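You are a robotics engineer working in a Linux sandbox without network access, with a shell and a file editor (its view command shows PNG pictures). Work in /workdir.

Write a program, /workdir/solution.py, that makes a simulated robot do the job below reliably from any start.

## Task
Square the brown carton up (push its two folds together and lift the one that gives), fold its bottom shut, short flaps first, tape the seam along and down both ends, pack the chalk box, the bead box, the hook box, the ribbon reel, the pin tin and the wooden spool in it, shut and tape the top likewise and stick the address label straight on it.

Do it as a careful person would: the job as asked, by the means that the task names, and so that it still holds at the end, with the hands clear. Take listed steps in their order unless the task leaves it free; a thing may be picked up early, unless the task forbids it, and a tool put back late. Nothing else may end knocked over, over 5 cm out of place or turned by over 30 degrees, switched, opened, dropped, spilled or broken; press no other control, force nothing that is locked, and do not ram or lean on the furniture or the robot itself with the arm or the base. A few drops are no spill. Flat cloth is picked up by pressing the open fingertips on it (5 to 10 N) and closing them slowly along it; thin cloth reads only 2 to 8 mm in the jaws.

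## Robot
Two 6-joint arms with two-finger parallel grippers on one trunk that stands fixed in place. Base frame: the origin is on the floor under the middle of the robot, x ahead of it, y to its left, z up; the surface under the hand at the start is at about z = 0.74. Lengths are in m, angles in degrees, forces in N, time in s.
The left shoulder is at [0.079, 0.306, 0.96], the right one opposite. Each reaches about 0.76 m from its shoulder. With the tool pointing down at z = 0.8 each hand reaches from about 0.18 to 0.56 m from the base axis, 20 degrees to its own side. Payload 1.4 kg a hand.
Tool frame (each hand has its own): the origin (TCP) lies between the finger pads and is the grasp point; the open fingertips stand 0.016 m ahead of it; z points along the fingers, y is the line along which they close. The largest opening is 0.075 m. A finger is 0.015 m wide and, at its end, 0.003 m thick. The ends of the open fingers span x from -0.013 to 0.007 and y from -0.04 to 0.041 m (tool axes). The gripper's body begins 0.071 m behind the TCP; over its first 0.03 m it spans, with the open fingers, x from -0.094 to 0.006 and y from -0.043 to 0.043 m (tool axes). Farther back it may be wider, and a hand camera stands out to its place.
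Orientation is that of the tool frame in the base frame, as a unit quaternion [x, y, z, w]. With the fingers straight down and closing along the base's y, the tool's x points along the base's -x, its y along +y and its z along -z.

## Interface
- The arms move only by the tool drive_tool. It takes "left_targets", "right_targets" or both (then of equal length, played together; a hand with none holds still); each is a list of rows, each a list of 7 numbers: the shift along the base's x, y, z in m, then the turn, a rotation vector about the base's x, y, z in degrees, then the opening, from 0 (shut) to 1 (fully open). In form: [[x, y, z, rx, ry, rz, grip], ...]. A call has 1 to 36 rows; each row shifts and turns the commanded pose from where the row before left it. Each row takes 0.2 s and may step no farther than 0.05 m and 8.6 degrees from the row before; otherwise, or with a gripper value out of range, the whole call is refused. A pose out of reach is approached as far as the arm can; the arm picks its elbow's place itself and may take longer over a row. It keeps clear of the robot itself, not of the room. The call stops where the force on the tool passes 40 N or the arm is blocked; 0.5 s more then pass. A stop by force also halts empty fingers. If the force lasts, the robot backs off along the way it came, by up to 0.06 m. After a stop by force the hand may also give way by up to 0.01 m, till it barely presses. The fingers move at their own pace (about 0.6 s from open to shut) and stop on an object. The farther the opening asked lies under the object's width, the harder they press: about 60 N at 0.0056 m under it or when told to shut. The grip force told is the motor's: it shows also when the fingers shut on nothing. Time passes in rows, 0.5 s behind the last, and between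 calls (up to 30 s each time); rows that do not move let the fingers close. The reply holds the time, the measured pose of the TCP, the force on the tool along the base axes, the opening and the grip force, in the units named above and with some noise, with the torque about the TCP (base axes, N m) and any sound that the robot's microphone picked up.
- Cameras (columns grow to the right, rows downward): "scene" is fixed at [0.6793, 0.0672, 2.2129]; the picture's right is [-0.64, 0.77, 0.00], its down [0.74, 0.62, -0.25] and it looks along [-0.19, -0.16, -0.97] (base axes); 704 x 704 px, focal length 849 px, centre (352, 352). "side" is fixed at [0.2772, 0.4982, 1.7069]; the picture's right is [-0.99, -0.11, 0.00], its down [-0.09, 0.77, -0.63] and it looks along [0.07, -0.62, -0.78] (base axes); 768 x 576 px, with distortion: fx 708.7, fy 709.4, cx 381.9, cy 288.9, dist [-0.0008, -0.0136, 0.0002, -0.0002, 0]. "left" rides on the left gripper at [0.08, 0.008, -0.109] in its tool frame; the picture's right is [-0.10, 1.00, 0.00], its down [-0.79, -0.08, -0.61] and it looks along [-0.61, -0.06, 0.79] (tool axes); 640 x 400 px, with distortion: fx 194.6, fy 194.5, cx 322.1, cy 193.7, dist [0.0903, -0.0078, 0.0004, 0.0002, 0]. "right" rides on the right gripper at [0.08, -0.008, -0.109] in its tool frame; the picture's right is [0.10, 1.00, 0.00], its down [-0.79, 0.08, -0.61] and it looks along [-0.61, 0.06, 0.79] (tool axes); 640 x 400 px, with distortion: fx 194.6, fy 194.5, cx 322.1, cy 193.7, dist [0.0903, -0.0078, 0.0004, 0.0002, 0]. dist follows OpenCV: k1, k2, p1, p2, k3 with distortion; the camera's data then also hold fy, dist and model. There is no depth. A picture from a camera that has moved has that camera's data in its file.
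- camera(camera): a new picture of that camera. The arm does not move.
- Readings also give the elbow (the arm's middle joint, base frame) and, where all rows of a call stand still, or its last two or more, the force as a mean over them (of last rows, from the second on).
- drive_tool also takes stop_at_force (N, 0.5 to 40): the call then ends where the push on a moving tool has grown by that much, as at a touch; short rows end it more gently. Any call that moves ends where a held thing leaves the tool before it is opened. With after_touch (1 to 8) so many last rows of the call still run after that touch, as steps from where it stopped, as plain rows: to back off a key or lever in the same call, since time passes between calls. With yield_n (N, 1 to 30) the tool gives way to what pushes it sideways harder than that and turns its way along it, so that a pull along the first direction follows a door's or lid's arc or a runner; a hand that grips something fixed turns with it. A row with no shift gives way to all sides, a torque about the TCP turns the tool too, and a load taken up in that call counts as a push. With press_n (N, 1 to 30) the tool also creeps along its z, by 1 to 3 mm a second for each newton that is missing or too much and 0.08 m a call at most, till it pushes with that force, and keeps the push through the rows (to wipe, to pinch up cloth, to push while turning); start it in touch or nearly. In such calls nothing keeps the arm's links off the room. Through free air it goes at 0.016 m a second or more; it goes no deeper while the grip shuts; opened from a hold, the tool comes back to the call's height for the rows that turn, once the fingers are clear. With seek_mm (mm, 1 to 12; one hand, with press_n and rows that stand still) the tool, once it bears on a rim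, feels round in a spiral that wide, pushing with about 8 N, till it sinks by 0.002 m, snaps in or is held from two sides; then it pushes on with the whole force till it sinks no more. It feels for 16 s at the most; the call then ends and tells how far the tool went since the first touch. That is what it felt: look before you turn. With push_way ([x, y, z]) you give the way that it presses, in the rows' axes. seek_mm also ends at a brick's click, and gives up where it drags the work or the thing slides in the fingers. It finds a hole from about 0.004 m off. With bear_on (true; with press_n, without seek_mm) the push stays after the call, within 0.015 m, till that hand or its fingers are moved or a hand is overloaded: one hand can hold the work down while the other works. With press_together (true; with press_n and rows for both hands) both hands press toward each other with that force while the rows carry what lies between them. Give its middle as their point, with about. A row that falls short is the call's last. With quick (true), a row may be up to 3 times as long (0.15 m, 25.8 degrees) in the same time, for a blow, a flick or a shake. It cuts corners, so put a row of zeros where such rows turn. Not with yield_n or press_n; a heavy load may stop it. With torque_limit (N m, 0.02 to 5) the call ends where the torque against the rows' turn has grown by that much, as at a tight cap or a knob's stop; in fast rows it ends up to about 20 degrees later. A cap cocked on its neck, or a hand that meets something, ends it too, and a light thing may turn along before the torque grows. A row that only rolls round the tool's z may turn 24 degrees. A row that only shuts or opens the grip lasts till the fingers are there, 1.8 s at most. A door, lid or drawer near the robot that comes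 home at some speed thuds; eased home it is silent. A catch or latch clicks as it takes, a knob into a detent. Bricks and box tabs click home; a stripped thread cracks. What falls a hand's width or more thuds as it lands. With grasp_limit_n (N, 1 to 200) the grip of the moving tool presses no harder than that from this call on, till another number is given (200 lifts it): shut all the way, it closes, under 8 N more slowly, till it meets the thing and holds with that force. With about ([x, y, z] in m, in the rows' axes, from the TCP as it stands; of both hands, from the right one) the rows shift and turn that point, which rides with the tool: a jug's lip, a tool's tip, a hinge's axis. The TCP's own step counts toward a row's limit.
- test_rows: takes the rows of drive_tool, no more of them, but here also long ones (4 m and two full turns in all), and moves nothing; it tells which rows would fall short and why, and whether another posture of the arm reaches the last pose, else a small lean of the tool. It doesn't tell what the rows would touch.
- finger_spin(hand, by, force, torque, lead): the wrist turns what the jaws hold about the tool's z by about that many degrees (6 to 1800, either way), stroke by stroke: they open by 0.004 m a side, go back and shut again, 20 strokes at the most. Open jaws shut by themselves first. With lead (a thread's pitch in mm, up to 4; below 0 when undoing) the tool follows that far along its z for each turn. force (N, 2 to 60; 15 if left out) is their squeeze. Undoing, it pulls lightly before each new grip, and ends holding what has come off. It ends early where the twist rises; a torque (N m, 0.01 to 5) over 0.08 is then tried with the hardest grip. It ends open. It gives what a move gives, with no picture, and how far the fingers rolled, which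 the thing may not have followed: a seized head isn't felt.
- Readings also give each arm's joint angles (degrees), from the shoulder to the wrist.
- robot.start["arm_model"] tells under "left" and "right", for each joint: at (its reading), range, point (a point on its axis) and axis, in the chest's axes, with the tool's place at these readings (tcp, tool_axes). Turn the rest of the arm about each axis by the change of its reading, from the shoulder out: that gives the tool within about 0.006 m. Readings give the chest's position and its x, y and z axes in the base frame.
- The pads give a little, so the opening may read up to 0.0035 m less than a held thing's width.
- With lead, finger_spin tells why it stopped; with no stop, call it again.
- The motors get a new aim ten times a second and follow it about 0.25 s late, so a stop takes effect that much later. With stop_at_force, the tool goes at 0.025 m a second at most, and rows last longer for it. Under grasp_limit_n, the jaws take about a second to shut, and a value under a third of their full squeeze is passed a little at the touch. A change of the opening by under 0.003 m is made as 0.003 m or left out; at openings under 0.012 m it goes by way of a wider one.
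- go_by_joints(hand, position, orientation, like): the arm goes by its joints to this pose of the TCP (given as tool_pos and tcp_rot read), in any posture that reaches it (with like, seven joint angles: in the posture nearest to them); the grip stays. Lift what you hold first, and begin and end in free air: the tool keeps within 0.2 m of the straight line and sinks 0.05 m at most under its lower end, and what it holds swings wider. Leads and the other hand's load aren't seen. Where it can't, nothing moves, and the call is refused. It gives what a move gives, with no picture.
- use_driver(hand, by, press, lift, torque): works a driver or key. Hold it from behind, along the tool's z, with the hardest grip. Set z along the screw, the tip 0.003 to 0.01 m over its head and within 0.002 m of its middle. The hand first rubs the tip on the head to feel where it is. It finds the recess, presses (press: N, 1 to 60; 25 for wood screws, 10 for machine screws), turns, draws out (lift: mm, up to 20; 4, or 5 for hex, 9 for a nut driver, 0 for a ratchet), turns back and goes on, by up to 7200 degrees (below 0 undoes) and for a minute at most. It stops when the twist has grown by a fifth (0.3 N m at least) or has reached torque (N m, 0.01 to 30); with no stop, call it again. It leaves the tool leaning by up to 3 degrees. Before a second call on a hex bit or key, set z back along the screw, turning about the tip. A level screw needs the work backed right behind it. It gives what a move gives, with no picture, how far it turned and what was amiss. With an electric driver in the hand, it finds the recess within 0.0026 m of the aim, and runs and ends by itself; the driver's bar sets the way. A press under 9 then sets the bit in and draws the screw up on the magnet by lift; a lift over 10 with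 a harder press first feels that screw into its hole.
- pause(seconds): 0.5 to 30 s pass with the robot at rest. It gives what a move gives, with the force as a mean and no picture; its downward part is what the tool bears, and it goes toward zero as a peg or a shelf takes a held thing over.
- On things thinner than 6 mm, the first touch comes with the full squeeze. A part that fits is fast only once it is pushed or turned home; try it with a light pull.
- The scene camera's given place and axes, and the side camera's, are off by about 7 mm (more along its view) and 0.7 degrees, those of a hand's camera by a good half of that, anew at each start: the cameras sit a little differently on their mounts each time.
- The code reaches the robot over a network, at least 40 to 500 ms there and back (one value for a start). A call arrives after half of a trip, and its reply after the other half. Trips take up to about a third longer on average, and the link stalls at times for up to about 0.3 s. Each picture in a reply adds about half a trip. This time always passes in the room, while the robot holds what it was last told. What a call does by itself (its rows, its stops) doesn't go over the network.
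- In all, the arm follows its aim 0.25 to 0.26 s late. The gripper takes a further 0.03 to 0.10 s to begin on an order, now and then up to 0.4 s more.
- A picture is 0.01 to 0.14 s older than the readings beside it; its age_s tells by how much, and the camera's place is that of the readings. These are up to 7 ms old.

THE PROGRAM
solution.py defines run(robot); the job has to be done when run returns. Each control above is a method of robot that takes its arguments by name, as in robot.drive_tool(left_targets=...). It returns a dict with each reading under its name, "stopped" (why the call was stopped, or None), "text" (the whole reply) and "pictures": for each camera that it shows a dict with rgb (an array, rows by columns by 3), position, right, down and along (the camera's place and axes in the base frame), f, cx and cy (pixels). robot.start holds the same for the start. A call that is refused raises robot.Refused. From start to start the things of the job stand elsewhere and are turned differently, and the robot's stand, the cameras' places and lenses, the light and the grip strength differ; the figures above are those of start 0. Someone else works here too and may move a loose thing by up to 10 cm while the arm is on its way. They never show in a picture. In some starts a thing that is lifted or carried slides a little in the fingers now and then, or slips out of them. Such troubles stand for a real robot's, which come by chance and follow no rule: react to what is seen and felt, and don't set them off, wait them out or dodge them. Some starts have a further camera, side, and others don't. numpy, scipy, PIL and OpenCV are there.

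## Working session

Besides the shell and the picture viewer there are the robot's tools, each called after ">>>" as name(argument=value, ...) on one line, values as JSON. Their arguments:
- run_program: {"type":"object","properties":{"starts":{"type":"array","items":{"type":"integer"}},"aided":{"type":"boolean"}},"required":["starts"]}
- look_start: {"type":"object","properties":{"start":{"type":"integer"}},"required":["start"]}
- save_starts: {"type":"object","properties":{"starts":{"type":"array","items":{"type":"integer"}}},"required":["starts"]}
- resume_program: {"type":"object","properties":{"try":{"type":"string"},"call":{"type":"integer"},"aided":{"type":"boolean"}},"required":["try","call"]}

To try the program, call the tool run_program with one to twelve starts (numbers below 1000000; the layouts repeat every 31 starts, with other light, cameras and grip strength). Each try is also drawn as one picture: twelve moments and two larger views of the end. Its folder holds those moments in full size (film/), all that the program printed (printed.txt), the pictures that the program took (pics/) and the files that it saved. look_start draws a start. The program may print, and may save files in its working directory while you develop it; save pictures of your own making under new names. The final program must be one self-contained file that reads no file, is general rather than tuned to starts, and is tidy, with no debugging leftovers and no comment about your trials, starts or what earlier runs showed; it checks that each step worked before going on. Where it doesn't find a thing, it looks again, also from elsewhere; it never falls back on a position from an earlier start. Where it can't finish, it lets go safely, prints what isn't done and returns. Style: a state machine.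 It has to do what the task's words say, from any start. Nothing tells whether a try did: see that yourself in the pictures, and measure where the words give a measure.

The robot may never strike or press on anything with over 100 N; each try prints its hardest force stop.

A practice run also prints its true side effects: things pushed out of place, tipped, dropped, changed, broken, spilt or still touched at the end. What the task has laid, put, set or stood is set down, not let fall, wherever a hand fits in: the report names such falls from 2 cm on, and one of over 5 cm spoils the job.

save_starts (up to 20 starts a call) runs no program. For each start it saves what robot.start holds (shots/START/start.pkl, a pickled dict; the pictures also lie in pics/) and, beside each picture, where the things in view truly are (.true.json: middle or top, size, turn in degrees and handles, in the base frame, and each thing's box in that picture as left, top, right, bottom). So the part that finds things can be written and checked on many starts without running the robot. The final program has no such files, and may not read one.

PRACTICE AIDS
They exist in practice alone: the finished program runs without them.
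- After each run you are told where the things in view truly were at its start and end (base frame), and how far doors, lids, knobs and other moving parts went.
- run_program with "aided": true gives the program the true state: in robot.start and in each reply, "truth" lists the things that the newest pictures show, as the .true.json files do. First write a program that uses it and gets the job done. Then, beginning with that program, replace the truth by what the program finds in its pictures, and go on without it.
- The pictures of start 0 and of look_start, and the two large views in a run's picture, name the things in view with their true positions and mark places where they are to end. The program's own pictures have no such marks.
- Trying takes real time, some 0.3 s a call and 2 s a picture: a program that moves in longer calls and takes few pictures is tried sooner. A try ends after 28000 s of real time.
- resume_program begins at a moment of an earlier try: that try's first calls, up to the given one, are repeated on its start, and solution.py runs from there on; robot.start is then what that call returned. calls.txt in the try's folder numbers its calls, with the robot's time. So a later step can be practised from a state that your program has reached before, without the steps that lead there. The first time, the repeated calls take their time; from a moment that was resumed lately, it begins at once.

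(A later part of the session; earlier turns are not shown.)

```bash
cd /workdir && cat src/kin.py src/body.py
```

```text
import math
import numpy as np
import cv2
from scipy.spatial.transform import Rotation as Rot

TABLE = 0.74
UP = np.array([0.0, 0.0, 1.0])
HANDS = ('left', 'right')
SIDE = {'left': 1.0, 'right': -1.0}
Q_LOW = np.array([-148.0, -88.0, 2.0, -88.0, -88.0, -118.0])
Q_HIGH = np.array([148.0, 118.0, 175.0, 88.0, 88.0, 118.0])
UPPER, FORE, WRIST, HAND, CRANK = 0.264, (0.245, 0.06), 0.074, 0.1663, 0.044
TOOL_IN_WRIST = np.array([[0.0, 0.0, 1.0], [0.0, 1.0, 0.0], [-1.0, 0.0, 0.0]])


def vec(*a):
    return np.array(a, float)


def unit(v):
    v = np.asarray(v, float)
    return v / np.linalg.norm(v)


def rx(a):
    c, s = math.cos(math.radians(a)), math.sin(math.radians(a))
    return np.array([[1, 0, 0], [0, c, -s], [0, s, c]])


def ry(a):
    c, s = math.cos(math.radians(a)), math.sin(math.radians(a))
    return np.array([[c, 0, s], [0, 1, 0], [-s, 0, c]])


def rz(a):
    c, s = math.cos(math.radians(a)), math.sin(math.radians(a))
    return np.array([[c, -s, 0], [s, c, 0], [0, 0, 1]])


def turn(axis, angle):
    return Rot.from_rotvec(unit(axis) * math.radians(angle)).as_matrix()


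def rotvec(R):
    return np.degrees(Rot.from_matrix(R).as_rotvec())


def wrap(a, period=360.0):
    return (a + period / 2) % period - period / 2


def frame(p=(0, 0, 0), R=None):
    T = np.eye(4)
    T[:3, 3] = p
    if R is not None:
        T[:3, :3] = R
    return T


def inv(T):
    return frame(-T[:3, :3].T @ T[:3, 3], T[:3, :3].T)


def apply(T, P):
    return np.asarray(P, float) @ T[:3, :3].T + T[:3, 3]


def shifted(T, d):
    return frame(T[:3, 3] + d, T[:3, :3])


def axes(z, y):
    """Tool orientation with its z along z and its y as near to y as may be."""
    z = unit(z)
    y = unit(np.asarray(y, float) - z * np.dot(y, z))
    return np.column_stack([np.cross(y, z), y, z])


def blend(A, B, s):
    w = Rot.from_matrix(B[:3, :3] @ A[:3, :3].T).as_rotvec()
    return frame(A[:3, 3] + s * (B[:3, 3] - A[:3, 3]), Rot.from_rotvec(w * s).as_matrix() @ A[:3, :3])


def gap(A, B):
    return np.linalg.norm(B[:3, 3] - A[:3, 3]), np.linalg.norm(rotvec(B[:3, :3] @ A[:3, :3].T))


def arm_base(hand):
    return vec(0.06, 0.3 * SIDE[hand], 0.96)


def joints_of(hand, angles):
    """The six joint angles, with the same senses for both arms, from a reading."""
    s = -SIDE[hand]
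    a = angles
    return vec(s * a[0], a[1], a[3], a[4], -s * (a[5] - 90), s * a[6])


def chain(hand, q):
    """Frames of shoulder, elbow, wrist pitch, wrist yaw and tool."""
    shoulder = frame(arm_base(hand), rz(q[0])) @ frame((0.02, 0, 0), ry(q[1]))
    elbow = shoulder @ frame((0, 0, UPPER), ry(q[2] - 90))
    pitch = elbow @ frame((FORE[0], 0, FORE[1]), ry(q[3]))
    yaw = pitch @ frame((WRIST, 0, 0), rz(q[4]))
    tool = yaw @ frame(R=rx(q[5])) @ frame((HAND, 0, -CRANK), TOOL_IN_WRIST)
    return shoulder, elbow, pitch, yaw, tool


def fk(hand, q):
    return chain(hand, q)[-1]


def ik(hand, T):
    """Joint angles for a tool pose (elbow up), or None beyond the arm's length."""
    R = T[:3, :3]
    w = T[:3, 3] - HAND * R[:, 2] - CRANK * R[:, 0] - arm_base(hand)
    q1 = math.degrees(math.atan2(w[1], w[0]))
    M = rz(-q1) @ R @ TOOL_IN_WRIST.T
    q5 = math.degrees(math.asin(max(-1.0, min(1.0, M[1, 0]))))
    pitch = math.atan2(-M[2, 0], M[0, 0])
    if pitch < -math.pi / 2:
        pitch += 2 * math.pi
    N = rz(-q5) @ ry(-math.degrees(pitch)) @ M
    q6 = math.degrees(math.atan2(N[2, 1], N[1, 1]))
    r = math.hypot(w[0], w[1]) - 0.02 - WRIST * math.cos(pitch)
    z = w[2] + WRIST * math.sin(pitch)
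    fore = math.hypot(*FORE)
    c = (r * r + z * z - UPPER ** 2 - fore ** 2) / (2 * UPPER * fore)
    if abs(c) > 1:
        return None
    bend = math.acos(c)
    q2 = math.degrees(math.atan2(r, z) - math.atan2(fore * math.sin(bend), UPPER + fore * c))
    q3 = math.degrees(bend + math.atan2(FORE[1], FORE[0]))
    return vec(q1, q2, q3, math.degrees(pitch) - q2 - q3 + 90, q5, q6)


def margin(hand, T):
    """Degrees that the joints have to spare at a tool pose; negative where it is out of reach."""
    q = ik(hand, T)
    if q is None:
        return -90.0
    return float(min((q - Q_LOW).min(), (Q_HIGH - q).min(), q[2] - 22.0))


STIFFNESS = np.array([4.5, 4.5, 4.5, 0.28, 0.28, 0.21])


def joint_axes(hand, q):
    """A point on the axis of each joint, and the axes."""
    shoulder, elbow, pitch, yaw, _ = chain(hand, q)
    points = [arm_base(hand)] + [T[:3, 3] for T in (shoulder, elbow, pitch, yaw, yaw)]
    return np.array(points), np.array([UP, shoulder[:3, 1], elbow[:3, 1], pitch[:3, 1], yaw[:3, 2], yaw[:3, 0]])


def loaded(hand, T, pushes):
    """The command under which the soft joints hold the tool at T while it pushes with (force, point) pairs."""
    q = ik(hand, T)
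    points, ways = joint_axes(hand, q)
    torque = sum((np.cross(p - points, f) * ways).sum(axis=1) for f, p in pushes)
    return fk(hand, q + torque / STIFFNESS)
from kin import *


# ---------------------------------------------------------------- room and clearances

class Block:
    """A box in the room, given by the frame of its middle and its half sizes."""

    def __init__(self, T, half):
        self.T, self.half = T, np.asarray(half, float)

    def distance(self, P):
        d = np.abs((P - self.T[:3, 3]) @ self.T[:3, :3]) - self.half
        return np.linalg.norm(np.maximum(d, 0), axis=1) + np.minimum(d.max(axis=1), 0)


def standing(p, yaw, size):
    """A box of the given size that stands on the table at p."""
    return Block(frame((p[0], p[1], TABLE + size[2] / 2), rz(yaw)), np.asarray(size) / 2)


PLATFORM = Block(frame((-0.1, 0, 0.8)), (0.255, 0.47, 0.115))
FINGER = np.array([[0.0, 0.0015, 0.012, 0.004], [-0.002, 0.002, 0.0, 0.005], [-0.004, 0.003, -0.016, 0.007],
                   [-0.004, 0.006, -0.036, 0.009], [-0.026, 0.005, -0.04, 0.009], [-0.007, 0.011, -0.06, 0.013],
                   [-0.034, 0.011, -0.06, 0.013], [-0.062, 0.008, -0.066, 0.011], [-0.087, 0.004, -0.073, 0.01]])
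PALM = np.array([[x, y, -0.089, 0.021] for x in (-0.013, -0.044, -0.075) for y in (-0.025, 0.025)]
                + [[-0.044, 0, -0.118, 0.032], [-0.044, 0, -0.15, 0.033], [0.0, 0, -0.108, 0.01],
                   [0.03, 0, -0.113, 0.01], [0.055, 0, -0.118, 0.01], [0.089, 0, -0.126, 0.028]])
TIPS = 6


def hand_balls(opening):
    """Balls (x, y, z, radius) that fill the hand; the first TIPS of them are the finger ends."""
    pairs = [row * (1, s, 1, 1) + (0, s * opening / 2, 0, 0) for row in FINGER for s in (1, -1)]
    return np.vstack([pairs, PALM])


def arm_balls(hand, q, shape):
    """Balls of the hand's shape and of the arm's links in the base frame."""
    shoulder, elbow, pitch, yaw, tool = chain(hand, q)
    s, e, p = shoulder[:3, 3], elbow[:3, 3], pitch[:3, 3]
    bend = apply(elbow, (0.04, 0, FORE[1]))
    links = [(*yaw[:3, 3], 0.036), (*apply(yaw, (0, 0, 0.058)), 0.038), (*p, 0.043)]
    links += [(*(p + (bend - p) * t), r) for t, r in ((0.25, 0.042), (0.5, 0.044), (0.75, 0.058), (1.0, 0.07))]
    links += [(*e, 0.052)] + [(*(s + (e - s) * t), 0.04) for t in (0.75, 0.5, 0.25)] + [(*s, 0.058)]
    return np.vstack([np.column_stack([apply(tool, shape[:, :3]), shape[:, 3]]), links])


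def room_gap(balls, blocks):
    """The least distance between the balls and the table or any of the blocks."""
    P, r = balls[:, :3], balls[:, 3]
    return min([(P[:, 2] - r).min() - TABLE] + [(b.distance(P) - r).min() for b in blocks])


def self_gap(balls):
    """The least distance between an arm's outer part and the platform or its own upper arm."""
    outer, upper = balls[:-9], balls[-3:]
    return min((PLATFORM.distance(outer[:, :3]) - outer[:, 3]).min(), arms_gap(outer, upper))


def arms_gap(a, b):
    d = np.linalg.norm(a[:, None, :3] - b[None, :, :3], axis=2)
    return (d - a[:, None, 3] - b[None, :, 3]).min()


def comfort(hand, T, opening, blocks=(), other=None, load=None):
    """How well a pose can be taken: the least of the spare joint angle (degrees) and the gaps (mm).

    The finger ends are left out of the gaps to the room, as they are meant to touch."""
    m = margin(hand, T)
    if m < 0:
        return m - 30
    shape = hand_balls(opening) if load is None else np.vstack([hand_balls(opening), load])
    balls = arm_balls(hand, ik(hand, T), shape)
    gaps = [self_gap(balls) - 0.01, room_gap(balls[2 * TIPS:], blocks)]
    if other is not None:
        gaps.append(arms_gap(balls, other) - 0.02)
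    return min(m, 1000 * min(gaps))
```

```bash
cd /workdir && cat src/motion.py src/dev.py
```

```text
from body import *


# ---------------------------------------------------------------- moving the arms

OPEN = 0.075
PARK = {'left': vec(25, -12, 95, 70, 0, 0), 'right': vec(5, -25, 85, 70, 0, 0)}


class Trouble(Exception):
    """A step did not go as it should."""


def between(A, B, step=0.03, turn_step=7.0):
    """Poses on the straight way from A to B, without A."""
    d, a = gap(A, B)
    n = max(1, math.ceil(max(d / step, a / turn_step) - 1e-6))
    return [blend(A, B, (i + 1) / n) for i in range(n)]


def by_joints(hand, qa, qb, step=0.036, turn_step=7.5):
    """Poses on the way from one set of joint angles to another, without the first."""
    n = max(1, int(np.abs(qb - qa).max() / turn_step))
    while True:
        poses = [fk(hand, qa + (qb - qa) * i / n) for i in range(n + 1)]
        steps = np.array([gap(a, b) for a, b in zip(poses, poses[1:])]).max(axis=0)
        over = max(steps[0] / step, steps[1] / turn_step)
        if over <= 1:
            return poses[1:]
        n = max(n + 1, int(n * over))


def other(hand):
    return HANDS[1 - HANDS.index(hand)]


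class Arms:
    """Drives the two arms and keeps track of what they were told."""

    def __init__(self, robot):
        self.robot = robot
        self.last = robot.pause(seconds=0.5)
        self.cmd = {h: self.pose(h) for h in HANDS}
        self.opening = {h: min(OPEN, self.width(h)) for h in HANDS}
        self.load = {h: None for h in HANDS}
        self.rng = np.random.default_rng(1)

    def pose(self, hand):
        return frame(self.last[hand + '_tool_pos'], Rot.from_quat(self.last[hand + '_tcp_rot']).as_matrix())

    def width(self, hand):
        return self.last[hand + '_grip_width']

    def force(self, hand):
        return np.array(self.last[hand + '_force'], float)

    def joints(self, hand):
        return joints_of(hand, self.last[hand + '_joint angles'])

    def shape(self, hand):
        balls = hand_balls(max(self.opening[hand], self.width(hand)))
        return balls if self.load[hand] is None else np.vstack([balls, self.load[hand]])

    def balls(self, hand):
        return arm_balls(hand, self.joints(hand), self.shape(hand))

    def play(self, paths, openings=None, **options):
        """Runs through the poses of one or both hands. Returns why it stopped early, or None."""
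        n = max(len(p) for p in paths.values())
        paths = {h: [self.cmd[h]] + list(p) + [p[-1]] * (n - len(p)) for h, p in paths.items()}
        self.opening.update(openings or {})
        for i in range(0, n, 36):
            rows = {}
            for h, p in paths.items():
                part = p[i:i + 37]
                rows[h + '_targets'] = [
                    [*map(float, B[:3, 3] - A[:3, 3]), *map(float, rotvec(B[:3, :3] @ A[:3, :3].T)),
                     float(np.clip(self.opening[h] / OPEN, 0, 1))] for A, B in zip(part, part[1:])]
            self.last = self.robot.drive_tool(**rows, **options)
            LOG(self.last, {h: p[min(i + 36, n)] for h, p in paths.items()})
            short = [line for line in self.last['text'].split('\n') if 'out of reach' in line]
            stop = self.last['stopped'] or (short and short[0])
            if stop:
                for h in paths:
                    self.cmd[h] = self.pose(h)
                return stop
            for h, p in paths.items():
                self.cmd[h] = p[min(i + 36, n)]
        return None

    def run(self, paths, openings=None, **options):
        stop = self.play(paths, openings, **options)
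        if stop:
            raise Trouble(stop)

    def line(self, hand, T, step=0.02, opening=None, **options):
        self.run({hand: between(self.cmd[hand], T, step)}, None if opening is None else {hand: opening}, **options)

    def shift(self, hand, d, step=0.02, **options):
        self.line(hand, shifted(self.cmd[hand], d), step, **options)

    def grip(self, hand, opening, **options):
        self.run({hand: [self.cmd[hand]]}, {hand: opening}, **options)

    def settle(self, hand, T, rounds=2, within=0.002):
        """Makes up for the sag and friction of the joints till the hand is read at T."""
        for _ in range(rounds):
            now = self.pose(hand)
            d, w = T[:3, 3] - now[:3, 3], rotvec(T[:3, :3] @ now[:3, :3].T)
            if np.linalg.norm(d) < within and np.linalg.norm(w) < 1.5:
                return
            R = Rot.from_rotvec(np.radians(0.7 * w)).as_matrix() @ self.cmd[hand][:3, :3]
            self.line(hand, frame(self.cmd[hand][:3, 3] + 0.8 * d, R), 0.006)

    def feel(self, hand, d, force=4.0):
        """Moves by d till something is touched. Tells whether anything was."""
        stop = self.play({hand: between(self.cmd[hand], shifted(self.cmd[hand], d), 0.003)}, stop_at_force=force)
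        if stop and 'out of reach' in stop:
            raise Trouble(stop)
        return bool(stop)

    def route(self, hand, goal, blocks):
        """Joint angles on a clear way to the goal."""
        start, shape, beside = self.joints(hand), self.shape(hand), self.balls(other(hand))

        def room(q):
            balls = arm_balls(hand, q, shape)
            return min(room_gap(balls, blocks), self_gap(balls), arms_gap(balls, beside) - 0.015)

        ends = [(q, room(q)) for q in (start, goal)]
        weights = vec(1, 1, 0.8, 0.5, 0.4, 0.25)

        def far(a, b):
            return np.linalg.norm((a - b) * weights)

        def clear(a, b):
            n = int(far(a, b) / 2.0) + 1
            for i in sorted(range(1, n + 1), key=lambda k: -(k & -k)):
                q = a + (b - a) * i / n
                if room(q) < min([0.035] + [min(g, 0.035) - 0.004 + 0.001 * far(q, e) for e, g in ends]):
                    return False
            return True

        if clear(start, goal):
            return [start, goal]
        low, high = Q_LOW + 8, Q_HIGH - 8
        low[2] = 48
        trees = [[(start, None)], [(goal, None)]]

        def trace(tree, i):
            return [] if i is None else trace(tree, tree[i][1]) + [tree[i][0]]

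        for k in range(1500):
            tree, opposite = trees[k % 2], trees[1 - k % 2]
            i = self.rng.integers(len(tree)) if k > 60 else 0
            q = tree[i][0] + self.rng.normal(size=6) * vec(12, 10, 14, 16, 18, 25) * self.rng.uniform(0.3, 1.6)
            q = np.clip(q + vec(0, -9, -3, 0, 0, 0), low, high)
            if not clear(tree[i][0], q):
                continue
            tree.append((q, i))
            for j in np.argsort([far(q, node[0]) for node in opposite])[:2]:
                if clear(q, opposite[j][0]):
                    way = trace(tree, len(tree) - 1) + trace(opposite, j)[::-1]
                    way = way[::-1] if k % 2 else way
                    short = [way.pop(0)]
                    while way:
                        m = next((m for m in range(len(way) - 1, 0, -1) if clear(short[-1], way[m])), 0)
                        short.append(way[m])
                        way = way[m + 1:]
                    return short
        raise Trouble('no clear way for the %s arm' % hand)

    def travel(self, hand, T, blocks, opening=None, step=0.036):
        """Takes a hand to T through free air."""
        if margin(hand, T) < 0:
            raise Trouble('a pose is out of the reach of the %s arm' % hand)
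        if opening is not None:
            self.opening[hand] = opening
        way = self.route(hand, ik(hand, T), blocks)
        poses = between(self.cmd[hand], fk(hand, way[0]), step)[:-1]
        for a, b in zip(way, way[1:]):
            poses += by_joints(hand, a, b, step, 7.0 * step / 0.036)
        path = [self.cmd[hand]]
        for P in poses + [T]:
            path += between(path[-1], P, 0.045, 8.2)
        self.run({hand: path[1:]})

    def park(self, hand, blocks):
        self.travel(hand, fk(hand, PARK[hand]), blocks)


def LOG(reply, cmd):
    import pickle
    open('log.txt', 'a').write(reply['text'] + '\n\n')
    pickle.dump(({k: v for k, v in reply.items() if k != 'pictures'}, cmd), open('log.pkl', 'ab'))
from motion import *
TIP=vec(0,0,0.016)
def aim(az,pitch): return rz(az)@vec(math.cos(math.radians(pitch)),0,-math.sin(math.radians(pitch)))
def brief(a,h,tag=''):
    print(tag,h[0],np.round(a.pose(h)[:3,3],3),'err',np.round((a.pose(h)[:3,3]-a.cmd[h][:3,3])*1000).astype(int),'F',a.last[h+'_force'],'w',a.width(h))
class Eye:
    def __init__(s,robot): s.r=robot; s.t={}
    def pic(s,c):
        r=s.r.camera(camera=c); s.new={t['name'].replace('brown carton','C'):t for t in r.get('truth') or []}; s.t.update(s.new); return r['pictures'][c]
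    def state(s,*cams):
        n={}
        for c in cams: s.pic(c); n.update(s.new)
        o=[]
        for k,t in sorted(n.items()):
            if k=='C' or 'gun' in k: o.append('%s %s y%s t%s'%(k,t['centre'],t.get('yaw'),t.get('tilt')))
            elif 'now' in t and k not in ('C back wall','C right wall'): o.append('%s %s'%(k[2:].replace(' flap','').replace(' bottom','B').replace(' top','T').replace(' wall','W'),t['now']))
        print(' | '.join(o)); return n
def gun_pose(p,s,beta):
    u=-(s*math.cos(math.radians(beta))+UP*math.sin(math.radians(beta))); v=-s*math.sin(math.radians(beta))+UP*math.cos(math.radians(beta))
    return frame(p,np.column_stack([u,v,np.cross(u,v)]))
def gun_grasp(tau,flip,u=0.04):
    t=math.radians(tau); return frame((u-0.231,0.035,0),axes(vec(math.sin(t),0,-math.cos(t)),vec(0,-1 if flip else 1,0)))
def lying(hp,yaw): return frame(vec(hp[0],hp[1],0.769)+rz(yaw)@vec(0.231,-0.035,0),rz(yaw))
def gun_truth(t): return (vec(*t['centre'])+rz(t['yaw'])@vec(-0.0937,-0.0165,0))[:2],t['yaw']
WALL16=Block(frame((0.4,-0.655-0.5,1),rz(4)),(2,0.5,1))
def cs(a): return math.cos(math.radians(a)),math.sin(math.radians(a))
class Box:
    """standing carton: centre, yaw of e, wall angle, rim height"""
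    def __init__(s,c,yaw,skew,H):
        s.c=vec(c[0],c[1],TABLE); s.yaw=yaw; s.e=rz(yaw)@vec(1,0,0); s.f=np.cross(UP,s.e); s.g=rz(yaw+skew)@vec(1,0,0); s.H=H
    def hinge(s,k):
        if k in 'LR':
            sg=1 if k=='R' else -1; n=-sg*np.cross(s.g,UP); return s.c+sg*0.11*s.e+UP*(s.H-0.007),n,s.g,0.074
        sg=1 if k=='F' else -1; return s.c+sg*0.075*s.g+UP*(s.H-0.0035),-sg*s.f,s.e,0.11
    def on(s,k,th,rho,along=0,off=0.0065):
        h,n,t,_=s.hinge(k); c,si=cs(th); return h+rho*(si*n+c*UP)+off*(-c*n+si*UP)+along*t
    def blocks(s,ang):
        out=[]
        for k in 'LRNF':
            h,n,t,w=s.hinge(k); c,si=cs(ang.get(k,0)); d=si*n+c*UP
            out.append(Block(frame(h+0.0375*d,np.column_stack([t,d,np.cross(t,d)])),(w,0.0375,0.003)))
            out.append(Block(frame(h-UP*s.H/2,np.column_stack([t,UP,np.cross(t,UP)])),(w,s.H/2,0.003)))
        return out
def choose(hand,pts,blocks,opening,others=None,azs=range(-180,180,20),pitches=(30,45,60,75),rolls=range(-120,121,30),ok=None,tip=TIP):
    best=(-99,None)
    for az in azs:
        for p in pitches:
            z=aim(az,p); R0=axes(z,aim(az+90,0))
            for r in rolls:
                R=R0@rz(r)
                if ok and not ok(R): continue
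                m=99
                for i in range(len(pts))[::-1]:
                    m=min(m,comfort(hand,frame(pts[i]-R@tip,R),opening,blocks[i],others and others[i]))
                    if m<=best[0]: break
                if m>best[0]: best=(m,R,(az,p,r))
    print(hand,round(best[0]),best[2:],file=__import__('sys').stderr); return best[1]
def tipped(p,R): return frame(p-R@TIP,R)
def balls_at(h,T,opening): return arm_balls(h,ik(h,T),hand_balls(opening))
def choose2(hand,pts,blocks,opening,others=None,azs=range(-180,180,20),p0s=(25,35),p1s=(45,55,65,75),rolls=range(-90,91,30),tip=TIP):
    """orientation path: pitch goes from p0 to p1"""
    best=(-99,None); n=len(pts)
    for az in azs:
        for r in rolls:
            for p0 in p0s:
                for p1 in p1s:
                    Rf=lambda s,az=az,r=r,p0=p0,p1=p1: axes(aim(az,p0+(p1-p0)*min(1,max(0,s))),aim(az+90,0))@rz(r)
                    m=99
                    for i in [n-1,0]+list(range(1,n-1)):
                        R=Rf(i/(n-1)); m=min(m,comfort(hand,frame(pts[i]-R@tip,R),opening,blocks[i],others and others[i]))
                        if m<=best[0]: break
                    if m>best[0]: best=(m,Rf,(az,p0,p1,r))
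    print(hand,round(best[0]),best[2:],file=__import__('sys').stderr); return best[1]
def RZ(az,p): return axes(aim(az,p),aim(az+90,0))
TABLE16=[standing((0.4,0.27),0,(0.5,0.5,0.08)),WALL16]
def boxof(eye,default,H=0.179):
    t=eye.t.get('C',dict(yaw=default[2],centre=(default[0],default[1],0))); yaw=t['yaw']; return Box(vec(*t['centre'])+0.0767*rz(yaw)@vec(0,1,0),yaw,90,H)
def solid(B): return [standing(B.c,B.yaw,(0.235,0.16,B.H+0.076))]+TABLE16
def bend(a,B,k,deg,ang,h='right',alongs=(-0.02,0,0.02),lift=0.008):
    hg,n,t,_=B.hinge(k); ax=np.cross(UP,n); best=(-999,)
    def arc(G,th,l): R=turn(ax,th); return frame(hg+R@(G[:3,3]-hg)+l*UP,R@G[:3,:3])
    bl=[b for i,b in enumerate(B.blocks(ang)) if i//2!='LRNF'.index(k)]+TABLE16
    for al in alongs:
        for lean in range(-50,51,10):
            for sg in (1,-1):
                G=frame(hg+0.063*UP-0.002*n+al*t,axes(turn(n,lean)@-UP,sg*n))
                E=arc(G,deg,lift)
                m=min(comfort(h,T,0.04,bl,a.balls(other(h))) for T in (shifted(G,-0.045*G[:3,2]),G,E,shifted(E,-0.03*E[:3,2]+0.02*UP)))
                if m>best[0]: best=(m,G,(al,lean,sg))
    m,G,w=best; print('bend',k,round(m),w,file=__import__('sys').stderr)
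    a.travel(h,shifted(G,-0.045*G[:3,2]),solid(B),0.04); a.line(h,G); a.settle(h,G); a.grip(h,0,grasp_limit_n=40); G=a.cmd[h]
    a.run({h:[arc(G,0,lift/2)]+[arc(G,x,lift) for x in np.arange(0,deg+1,5)]+[arc(G,x,lift/2) for x in np.arange(deg,deg*0.55,-5)]+[arc(G,deg*0.53,0)]})
    a.grip(h,0.03); a.shift(h,-0.04*a.cmd[h][:3,2]+0.005*UP)
def squeeze(a,B,k,w1,ang,h='right'):
    hg,n,t,_=B.hinge(k); Rm=RZ(B.yaw+90,78)
    def at(x,z,w): return frame(hg+(x-w/2-0.002)*n+z*UP-0.025*B.f-Rm@TIP,Rm)
    def go(*pts,w=0.075,step=0.006):
        path=[a.cmd[h]]
        for p in pts: path+=between(path[-1],at(*p,w),step)
        a.run({h:path[1:]},{h:w})
    a.travel(h,at(0.05,0.06,0.075),B.blocks(ang)+TABLE16,0.075); a.settle(h,at(0.05,0.06,0.075))
    go((0.052,-0.02)); go((0.052,-0.035),w=0.058); go((0.038,-0.042),w=0.042); go((w1-0.004,-0.042),w=w1)
    go((0.04,-0.025),w=0.055); go((0.05,0.0),(0.05,0.06))
def sidebend(a,B,k,deg,ang,h='left',lift=0.002,report=None):
    hg,n,t,_=B.hinge(k); ax=np.cross(UP,n); s=B.e*SIDE[h]; best=(-999,); t0=ang.get(k,0)
    def arc(G,th,l): R=turn(ax,th); return frame(hg+R@(G[:3,3]-hg)+l*UP,R@G[:3,:3])
    bl=[b for i,b in enumerate(B.blocks(ang)) if i!=2*'LRNF'.index(k)]+TABLE16
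    for p in range(-10,61,10):
        for sg in (1,-1):
            G=frame(hg+0.06*UP-0.002*n-0.098*s,axes(s*cs(p)[0]-UP*cs(p)[1],sg*n))
            G0=arc(G,t0,0)
            m=min(comfort(h,T,0.02,bl,a.balls(other(h))) for T in (shifted(G0,-0.045*G0[:3,2]),G0,arc(G,deg/2,lift),arc(G,deg,lift)))
            if m>best[0]: best=(m,G0,(p,sg))
    m,G,w=best; print('sidebend',k,round(m),w,file=__import__('sys').stderr)
    a.travel(h,shifted(G,-0.045*G[:3,2]),solid(B),0.04); a.line(h,G); a.settle(h,G); a.grip(h,0,grasp_limit_n=60); G=a.cmd[h]
    a.run({h:[arc(G,x-t0,lift) for x in np.linspace(t0,deg,int((deg-t0)/6)+2)]})
    if report: report()
    a.run({h:[arc(G,x-t0,0) for x in np.linspace(deg,deg*0.5,8)]})
    a.grip(h,0.025); a.shift(h,-0.045*a.cmd[h][:3,2])
GUNB=np.array([[u-0.231,v+0.035,0,r] for u,v,r in [(-0.05,0,0.018),(-0.02,0,0.018),(0.01,0,0.018),(0.06,0.005,0.028),(0.1,0.025,0.035),(0.125,0.05,0.035),(0.125,0,0.035),(0.15,0.025,0.035),(0.19,-0.015,0.03),(0.228,-0.03,0.03)]])
def gun_load(G): return np.column_stack([apply(inv(G),GUNB[:,:3]),GUNB[:,3]])
def heard(a): return [t for t in a.last['text'].split('\n') if not t.startswith(('left','right','time','chest'))]
class Gun:
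    def __init__(s,a,B,eye): s.a=a; s.B=B; s.eye=eye; s.G=gun_grasp(25,1,0.04); s.top=B.c+UP*B.H; s.off=np.zeros(3)
    def where(s):
        Q=s.a.pose('right')@inv(s.G); d=Q[:3,3]-s.top; return vec(d@s.B.e,d@s.B.f,d[2]),math.degrees(math.atan2(-Q[2,0],Q[:3,0]@s.B.e))
    def go(s,x,z,b=88,fx=0,fz=0,y=0,pic='scene',step=0.005,free=(1,1,0),rounds=3):
        a,B=s.a,s.B; hs=[]
        for i in range(rounds):
            p=vec(x,y,z)+s.off; P=gun_pose(s.top+p[0]*B.e+p[2]*UP+p[1]*B.f,-B.e,b)
            a.line('right',loaded('right',P@s.G,[(3.7*UP,apply(P,(-0.12,0.045,0))),(fx*B.e+fz*UP,P[:3,3])]),step); hs+=heard(a)
            d,bb=s.where(); err=(vec(x,y,z)-d)*free
            if np.abs(err).max()<0.004: break
            s.off+=0.7*err
        print((x,z,b,fx,fz),'roller',np.round(d,3),'b',round(bb),'off',np.round(s.off,3),np.round([a.force('right')@v for v in (B.e,B.f,UP)],1),hs)
        if pic: s.eye.pic(pic)
def lastcmd(run,h,k=-1):
    import pickle,glob
    f=open(glob.glob('/workdir/runs/%s_*/log.pkl'%run)[0],'rb'); c=[]
    try:
        while 1: c.append(pickle.load(f)[1].get(h,c and c[-1]))
    except EOFError: return c[k]
CAM=vec(0.08,0,-0.109); LOOK=vec(-0.61,0,0.79)
```

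```bash
cd /workdir && for r in 023 026 033 036 037; do echo "=== $r"; cat runs/${r}_*/solution.py; done; cat src/dev0.py
```

```text
=== 023
import sys; sys.path.insert(0,'/workdir/src')
from dev0 import *
def run(robot):
    b=Bot(robot)
    c=vec(0.431,-0.122,0.74); e=rz(-86)@vec(1,0,0); f=np.cross(UP,e)
    b.go('right',shifted(b.cmd['right'],0.10*UP))
    b.go('left',shifted(b.cmd['left'],0.06*UP))
    z=unit(-UP+0.58*f+0.3*e)
    TL=tiptool('left',c+0.025*e-0.150*f+0.03*UP,z,f); print(margin('left',TL))
    b.jgo('left',shifted(TL,0.03*UP)); b.go('left',TL); PL=touch(b,'left')
    mv(b,'left',0.006*UP+0.004*f)
    for i in range(4):
        mv(b,'left',0.004*f+0.7*UP*(PL[2,3]+0.006-b.pose('left')[2,3]))
    b.pic('left'); walls(b)
    touch(b,'left',-0.02*UP+0.005*f); mv(b,'left',-0.010*UP); c,e,f=carton(b,'left'); walls(b)
    z=aim(85,63); TR=tiptool('right',c+0.283*e-0.04*f+0.03*UP,z,e)
    b.jgo('right',shifted(TR,0.03*UP)); b.go('right',TR); PR=touch(b,'right')
    mv(b,'left',-0.008*UP)
    mv(b,'right',-0.032*e+0.002*UP); b.pic('right'); walls(b)
    T0=b.cmd['right']; B=vec(0,0,0)
    for th in (10,20,30,45,60):
        b.go('right',shifted(T0,arc(B,e,th)-arc(B,e,2)),v=0.004); brief(b,'right'); b.pic('left'); walls(b)
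=== 026
import sys; sys.path.insert(0,'/workdir/src')
from dev0 import *
def run(robot):
    b=Bot(robot)
    e=rz(-86)@vec(1,0,0); f=np.cross(UP,e); c=vec(0.446,-0.112,0.74)
    mv(b,'left',-0.008*UP)
    T0=b.cmd['right']; B=vec(0,0,0)
    def see(tag):
        b.pic('right'); print(tag,[(t['name'][13:],t.get('now'),t.get('tilt')) for t in b.truth if 'wall' in t['name'] or t['name']=='brown carton'][:2])
    def to(ths,r=0.15): b.play({'right':[shifted(T0,arc(B,e,th,r)-arc(B,e,91)) for th in ths]})
    at=91
    for top in (120,130,140):
        to(range(at,top+1,3)); see(top)
        to(range(top,104,-3)); at=105
        if top==120:
            to(range(105,60,-3)); at=63; see('back at 63')
        if top==130:
            to(range(105,70,-3)); at=72; see('back at 72')
    to(range(105,70,-3));see('back at 72')
    mv(b,'right',0.03*e+0.03*UP); see('free')
=== 033
import sys; sys.path.insert(0,'/workdir/src')
from dev import *
def cs(a): return math.cos(math.radians(a)),math.sin(math.radians(a))
def run(robot):
    a=Arms(robot); eye=Eye(robot); h='right'
    a.shift('left',0.012*UP,0.004); a.shift('left',vec(-0.035,0,0.01),0.01)
    C=vec(0.45,-0.108,0.74); tube=[standing(C,-84,(0.24,0.25,0.16))]
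    a.park('left',tube+[standing((0.4,0.25),0,(0.5,0.5,0.08))])
    eye.state('scene','side')
    if 'C' in eye.t: C=vec(*eye.t['C']['centre'][:2],0.74); yaw=eye.t['C']['yaw']
    else: yaw=-84
    e=rz(yaw)@vec(1,0,0); f=np.cross(UP,e); C=C+0.013*e; tube=[standing(C,yaw,(0.24,0.25,0.16))]
    def R(p): return axes(aim(yaw+90,p),-(f*cs(p)[1]+UP*cs(p)[0]))
    def pose(edge,th,p):
        c,s=cs(th); hinge=edge-0.175*(c*f-s*UP)+0.153*(s*f+c*UP)
        return frame(hinge-0.06*aim(yaw+90,p),R(p))
    p0=32
    T=frame(C-0.125*f+0.158*UP+0.012*aim(yaw+90,p0),R(p0))
    a.travel(h,shifted(T,-0.05*T[:3,2]),tube,0.06); a.settle(h,shifted(T,-0.05*T[:3,2])); eye.pic(h)
    a.line(h,T,0.01); eye.state(h)
    a.grip(h,0,grasp_limit_n=20); brief(a,h,'grip'); eye.state(h,'side')
    Cn=vec(0.43,-0.14,0.74); E1=Cn-0.078*f; E0=C+0.125*f
    for s,th,p,up in ((0.2,15,40,0),(0.6,35,55,0.005),(1,62,70,0.02),(1,72,74,0.0),(1,82,76,0),(1,90,78,0)):
        a.line(h,pose(E0+(E1-E0)*s+up*UP,th,p),0.012); brief(a,h,th); eye.state('side')
    a.grip(h,0.04); a.shift(h,-0.05*a.cmd[h][:3,2]); eye.state('side','scene',h)
=== 036
import sys; sys.path.insert(0,'/workdir/src')
from dev import *
def run(robot):
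    a=Arms(robot); eye=Eye(robot); h='right'; a.opening[h]=0
    yaw=-84; e=rz(yaw)@vec(1,0,0); f=np.cross(UP,e)
    def R(p): return axes(aim(yaw+90,p),-(f*cs(p)[1]+UP*cs(p)[0]))
    def pose(edge,th,p):
        c,s=cs(th); hinge=edge-0.175*(c*f-s*UP)+0.153*(s*f+c*UP)
        return frame(hinge-0.06*aim(yaw+90,p),R(p))
    E1=vec(0.43,-0.14,0.74)-0.078*f
    a.line(h,pose(E1,84,66),0.008); eye.state('side')
    a.line(h,pose(E1-0.048*e,84,66),0.008); eye.state('side')
    a.line(h,pose(E1-0.048*e,90,76),0.008); eye.state('side')
    a.grip(h,0.04); a.shift(h,-0.04*a.cmd[h][:3,2]+vec(-0.03,-0.03,0)); eye.state('side','scene')
=== 037
import sys; sys.path.insert(0,'/workdir/src')
from dev import *
def run(robot):
    a=Arms(robot); eye=Eye(robot)
    print(np.round(a.joints('right')))
    a.shift('right',-0.04*a.cmd['right'][:3,2]+vec(-0.005,0,0.0)); eye.state('side')
    a.line('right',frame(a.cmd['right'][:3,3]+vec(-0.05,-0.05,0.01),a.cmd['right'][:3,:3]));  n=eye.state('side','scene')
    t=eye.t.get("C",dict(yaw=-81,centre=(0.343,-0.107,0.866))); yaw=t['yaw']; c=vec(*t['centre'])+0.0767*rz(yaw)@vec(0,1,0)
    B=Box(c,yaw,90,0.179); table=[standing((0.4,0.25),0,(0.5,0.5,0.08))]
    th=[-15,0,45,90,135]; rho=0.055
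    bl=[B.blocks(dict(L=max(t,0),R=max(t,0))) for t in th]
    RL=choose('left',[B.on('L',t,rho) for t in th],bl,0,azs=range(-140,0,20),pitches=(45,55,65,75))
    oth=[balls_at('left',tipped(B.on('L',t,rho),RL),0) for t in th]
    RR=choose('right',[B.on('R',t,rho) for t in th],bl,0,oth,azs=range(0,160,20),pitches=(45,55,65,75))
    def P(t): return {'left':tipped(B.on('L',t,rho),RL),'right':tipped(B.on('R',t,rho),RR)}
    solid=[standing(B.c,B.yaw,(0.25,0.16,0.25))]
    for h in ('right','left'):
        T=P(-25)[h]; a.travel(h,T,solid+table,0); a.settle(h,T)
    eye.state('left','right')
    at=-25
    for to in (30,60,90,60,20,90,115,135,90,40,0):
        ts=np.linspace(at,to,abs(to-at)//5+1)[1:]; at=to
        a.run({h:[P(t)[h] for t in ts] for h in HANDS}); print(to,end=' '); eye.state('left','side')
from kin import *
import json
class Bot:
    def __init__(s, robot):
        s.r=robot; s.last=robot.start
        if 'left_tool_pos' not in s.last: s.last=robot.pause(seconds=0.5)
        s.cmd={h:s.pose(h) for h in HANDS}
        s.grip={h:min(1,max(0,s.last[h+'_grip_width']/0.075)) for h in HANDS}
        s.n=0
    def pose(s,h): return frame(s.last[h+'_tool_pos'],Rot.from_quat(s.last[h+'_tcp_rot']).as_matrix())
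    def q(s,h): return joints_of(h,s.last[h+'_joint angles'])
    def play(s,paths,grips=None,**kw):
        n=max(len(p) for p in paths.values())
        rows={}
        for h,p in paths.items():
            p=list(p)+[p[-1]]*(n-len(p)); prev=s.cmd[h]; rows[h]=[]
            g=(grips or {}).get(h,s.grip[h]); s.grip[h]=g
            for T in p:
                rows[h].append([*map(float,T[:3,3]-prev[:3,3]),*map(float,rotvec(T[:3,:3]@prev[:3,:3].T)),float(g)]); prev=T
        for i in range(0,n,36):
            r=s.r.drive_tool(**{h+'_targets':rows[h][i:i+36] for h in rows},**kw); s.last=r
            open('log.txt','a').write(r['text']+'\n\n')
            short=[l for l in r['text'].split('\n') if 'out of reach' in l]
            if short: raise RuntimeError(short)
            if r['stopped']:
                print('STOP',r['stopped'][:28],r['stopped'][33:60] if 'changed' not in r['stopped'] else '',end=' ')
                for h in rows: s.cmd[h]=s.pose(h)
                return False
        for h,p in paths.items(): s.cmd[h]=p[-1]
        return True
    def line(s,A,B,v=0.03,w=7):
        d,a=gap(A,B); n=max(1,int(math.ceil(max(d/v,a/w)-1e-6)))
        return [blend(A,B,(i+1)/n) for i in range(n)]
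    def jline(s,h,A,B,v=0.035,w=7):
        qa,qb=ik(h,A),ik(h,B); n=1
        while True:
            P=[fk(h,qa+(qb-qa)*i/n) for i in range(n+1)]
            if all(gap(a,b)[0]<=v and gap(a,b)[1]<=w for a,b in zip(P,P[1:])): return P[1:]
            n+=1
    def go(s,h,T,v=0.03,w=7,grip=None,**kw):
        m=margin(h,T)
        if m<0: raise RuntimeError(('MARGIN',h,m,ik(h,T)))
        return s.play({h:s.line(s.cmd[h],T,v,w)},{h:grip} if grip is not None else None,**kw)
    def jgo(s,h,T,grip=None,**kw):
        m=margin(h,T)
        if m<0: raise RuntimeError(('MARGIN',h,m,ik(h,T)))
        return s.play({h:s.jline(h,s.cmd[h],T)},{h:grip} if grip is not None else None,**kw)
    def set(s,h,g,**kw): return s.play({h:[s.cmd[h]]},{h:g},**kw)
    def pic(s,c):
        r=s.r.camera(camera=c); s.truth=r.get('truth'); return r['pictures'][c]
    def show(s,tag='',hands=HANDS):
        for h in hands:
            e=s.pose(h)[:3,3]-s.cmd[h][:3,3]
            print(tag,h,'t',s.last['time_s'],'p',np.round(s.pose(h)[:3,3],4),'err mm',np.round(e*1000,1),'deg',np.round(rotvec(s.pose(h)[:3,:3]@s.cmd[h][:3,:3].T),1),'F',s.last[h+'_force'],'T',s.last[h+'_torque'],'w',s.last[h+'_grip_width'],'q',np.round(s.q(h)))
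CAM={'left':(vec(0.08,0.008,-0.109),vec(-0.10,1,0),vec(-0.61,-0.06,0.79)),'right':(vec(0.08,-0.008,-0.109),vec(0.10,1,0),vec(-0.61,0.06,0.79))}
def look(h,target,eye,tilt=0,rolls=range(-180,180,10)):
    """tool pose with camera at eye, target seen 'tilt' degrees above picture centre"""
    p,r,a=CAM[h]; Rc=axes(a,r)
    d=unit(np.asarray(target)-eye); best=None
    y0=unit(np.cross(d,[0.3,0.1,1]))
    for ro in rolls:
        R=axes(d,turn(d,ro)@y0)@ry(-tilt)@Rc.T
        T=frame(eye-R@p,R); m=min(margin(h,T),15)
        ch=chain(h,ik(h,T)) if m>-80 else None
        if ch is None: continue
        sc=m+100*min(T[2,3],0.86)*3
        if best is None or sc>best[0]: best=(sc,T,m)
    return best[1],best[2]
def truth(b,pat='carton'):
    for t in b.truth or []:
        if pat in t['name']:
            print('   ',t['name'].replace('brown carton','C'),t.get('centre',t.get('top')),t.get('now',''),t.get('yaw',''),t.get('tilt',''),end=';')
    print()

def best(h,p,z,y):
    return max((frame(p,axes(z,s*y)) for s in (1,-1)),key=lambda T:margin(h,T))
def servo(b,h,T,n=3):
    for i in range(n):
        b.go(h,shifted(b.cmd[h],T[:3,3]-b.pose(h)[:3,3]))
def up(h,T,a=12):
    q=ik(h,T).copy(); q[1]-=a; return fk(h,q)
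def brief(b,h,tag=''):
    print(tag,h[0],np.round(b.pose(h)[:3,3],4),np.round(b.pose(h)[:3,2],2),b.last[h+'_force'],end=' ')
TIP=vec(0,0,0.016)
def tipped(p,R): return frame(np.asarray(p)-R@TIP,R)

def walls(b):
    print(' | '.join(t['name'].replace('brown carton','C').replace(' flap','').replace('bottom','b').replace('top','t')+' '+str(t.get('now',''))+(' %s y%s t%s'%(t['centre'],t.get('yaw'),t.get('tilt')) if t['name']=='brown carton' else '') for t in b.truth or [] if 'carton' in t['name'] and 'inside' not in t['name']))
def aim(az,pitch): return rz(az)@vec(math.cos(math.radians(pitch)),0,-math.sin(math.radians(pitch)))
def lowfinger(h,p,z,w=0.075):
    """pose with fingers closing in the vertical plane, the lower fingertip at p"""
    c=[]
    for s in (1,-1):
        R=axes(z,s*UP); c.append(frame(p-R@vec(0,-s*(w/2+0.0015),0.016),R))
    return max(c,key=lambda T:margin(h,T))
def touch(b,h,d=None,f=4):
    b.go(h,shifted(b.cmd[h],-0.05*UP if d is None else d),v=0.003,stop_at_force=f); brief(b,h,'touch'); print(); return b.pose(h)
def mv(b,h,d,v=0.005,**kw):
    b.go(h,shifted(b.cmd[h],d),v=v,**kw); brief(b,h); print()
def carton(b,cam='scene'):
    b.pic(cam); t=[t for t in b.truth if t['name']=='brown carton'][0]
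    e=rz(t['yaw'])@vec(1,0,0); return vec(*t['centre'][:2],0.74),e,np.cross(UP,e)
def tiptool(h,p,z,y): return best(h,np.asarray(p)-0.016*unit(z),z,y)
def arc(B,e,th,r=0.15): return B+r*(math.cos(math.radians(th))*e+math.sin(math.radians(th))*UP)
def gun_pose(p,s,beta):
    u=-(s*math.cos(math.radians(beta))+UP*math.sin(math.radians(beta))); v=-s*math.sin(math.radians(beta))+UP*math.cos(math.radians(beta))
    return frame(p,np.column_stack([u,v,np.cross(u,v)]))
def gun_grasp(tau,u=0.04):
    t=math.radians(tau); return frame((u-0.231,0.035,0),axes(vec(math.sin(t),0,-math.cos(t)),vec(0,1,0)))
```

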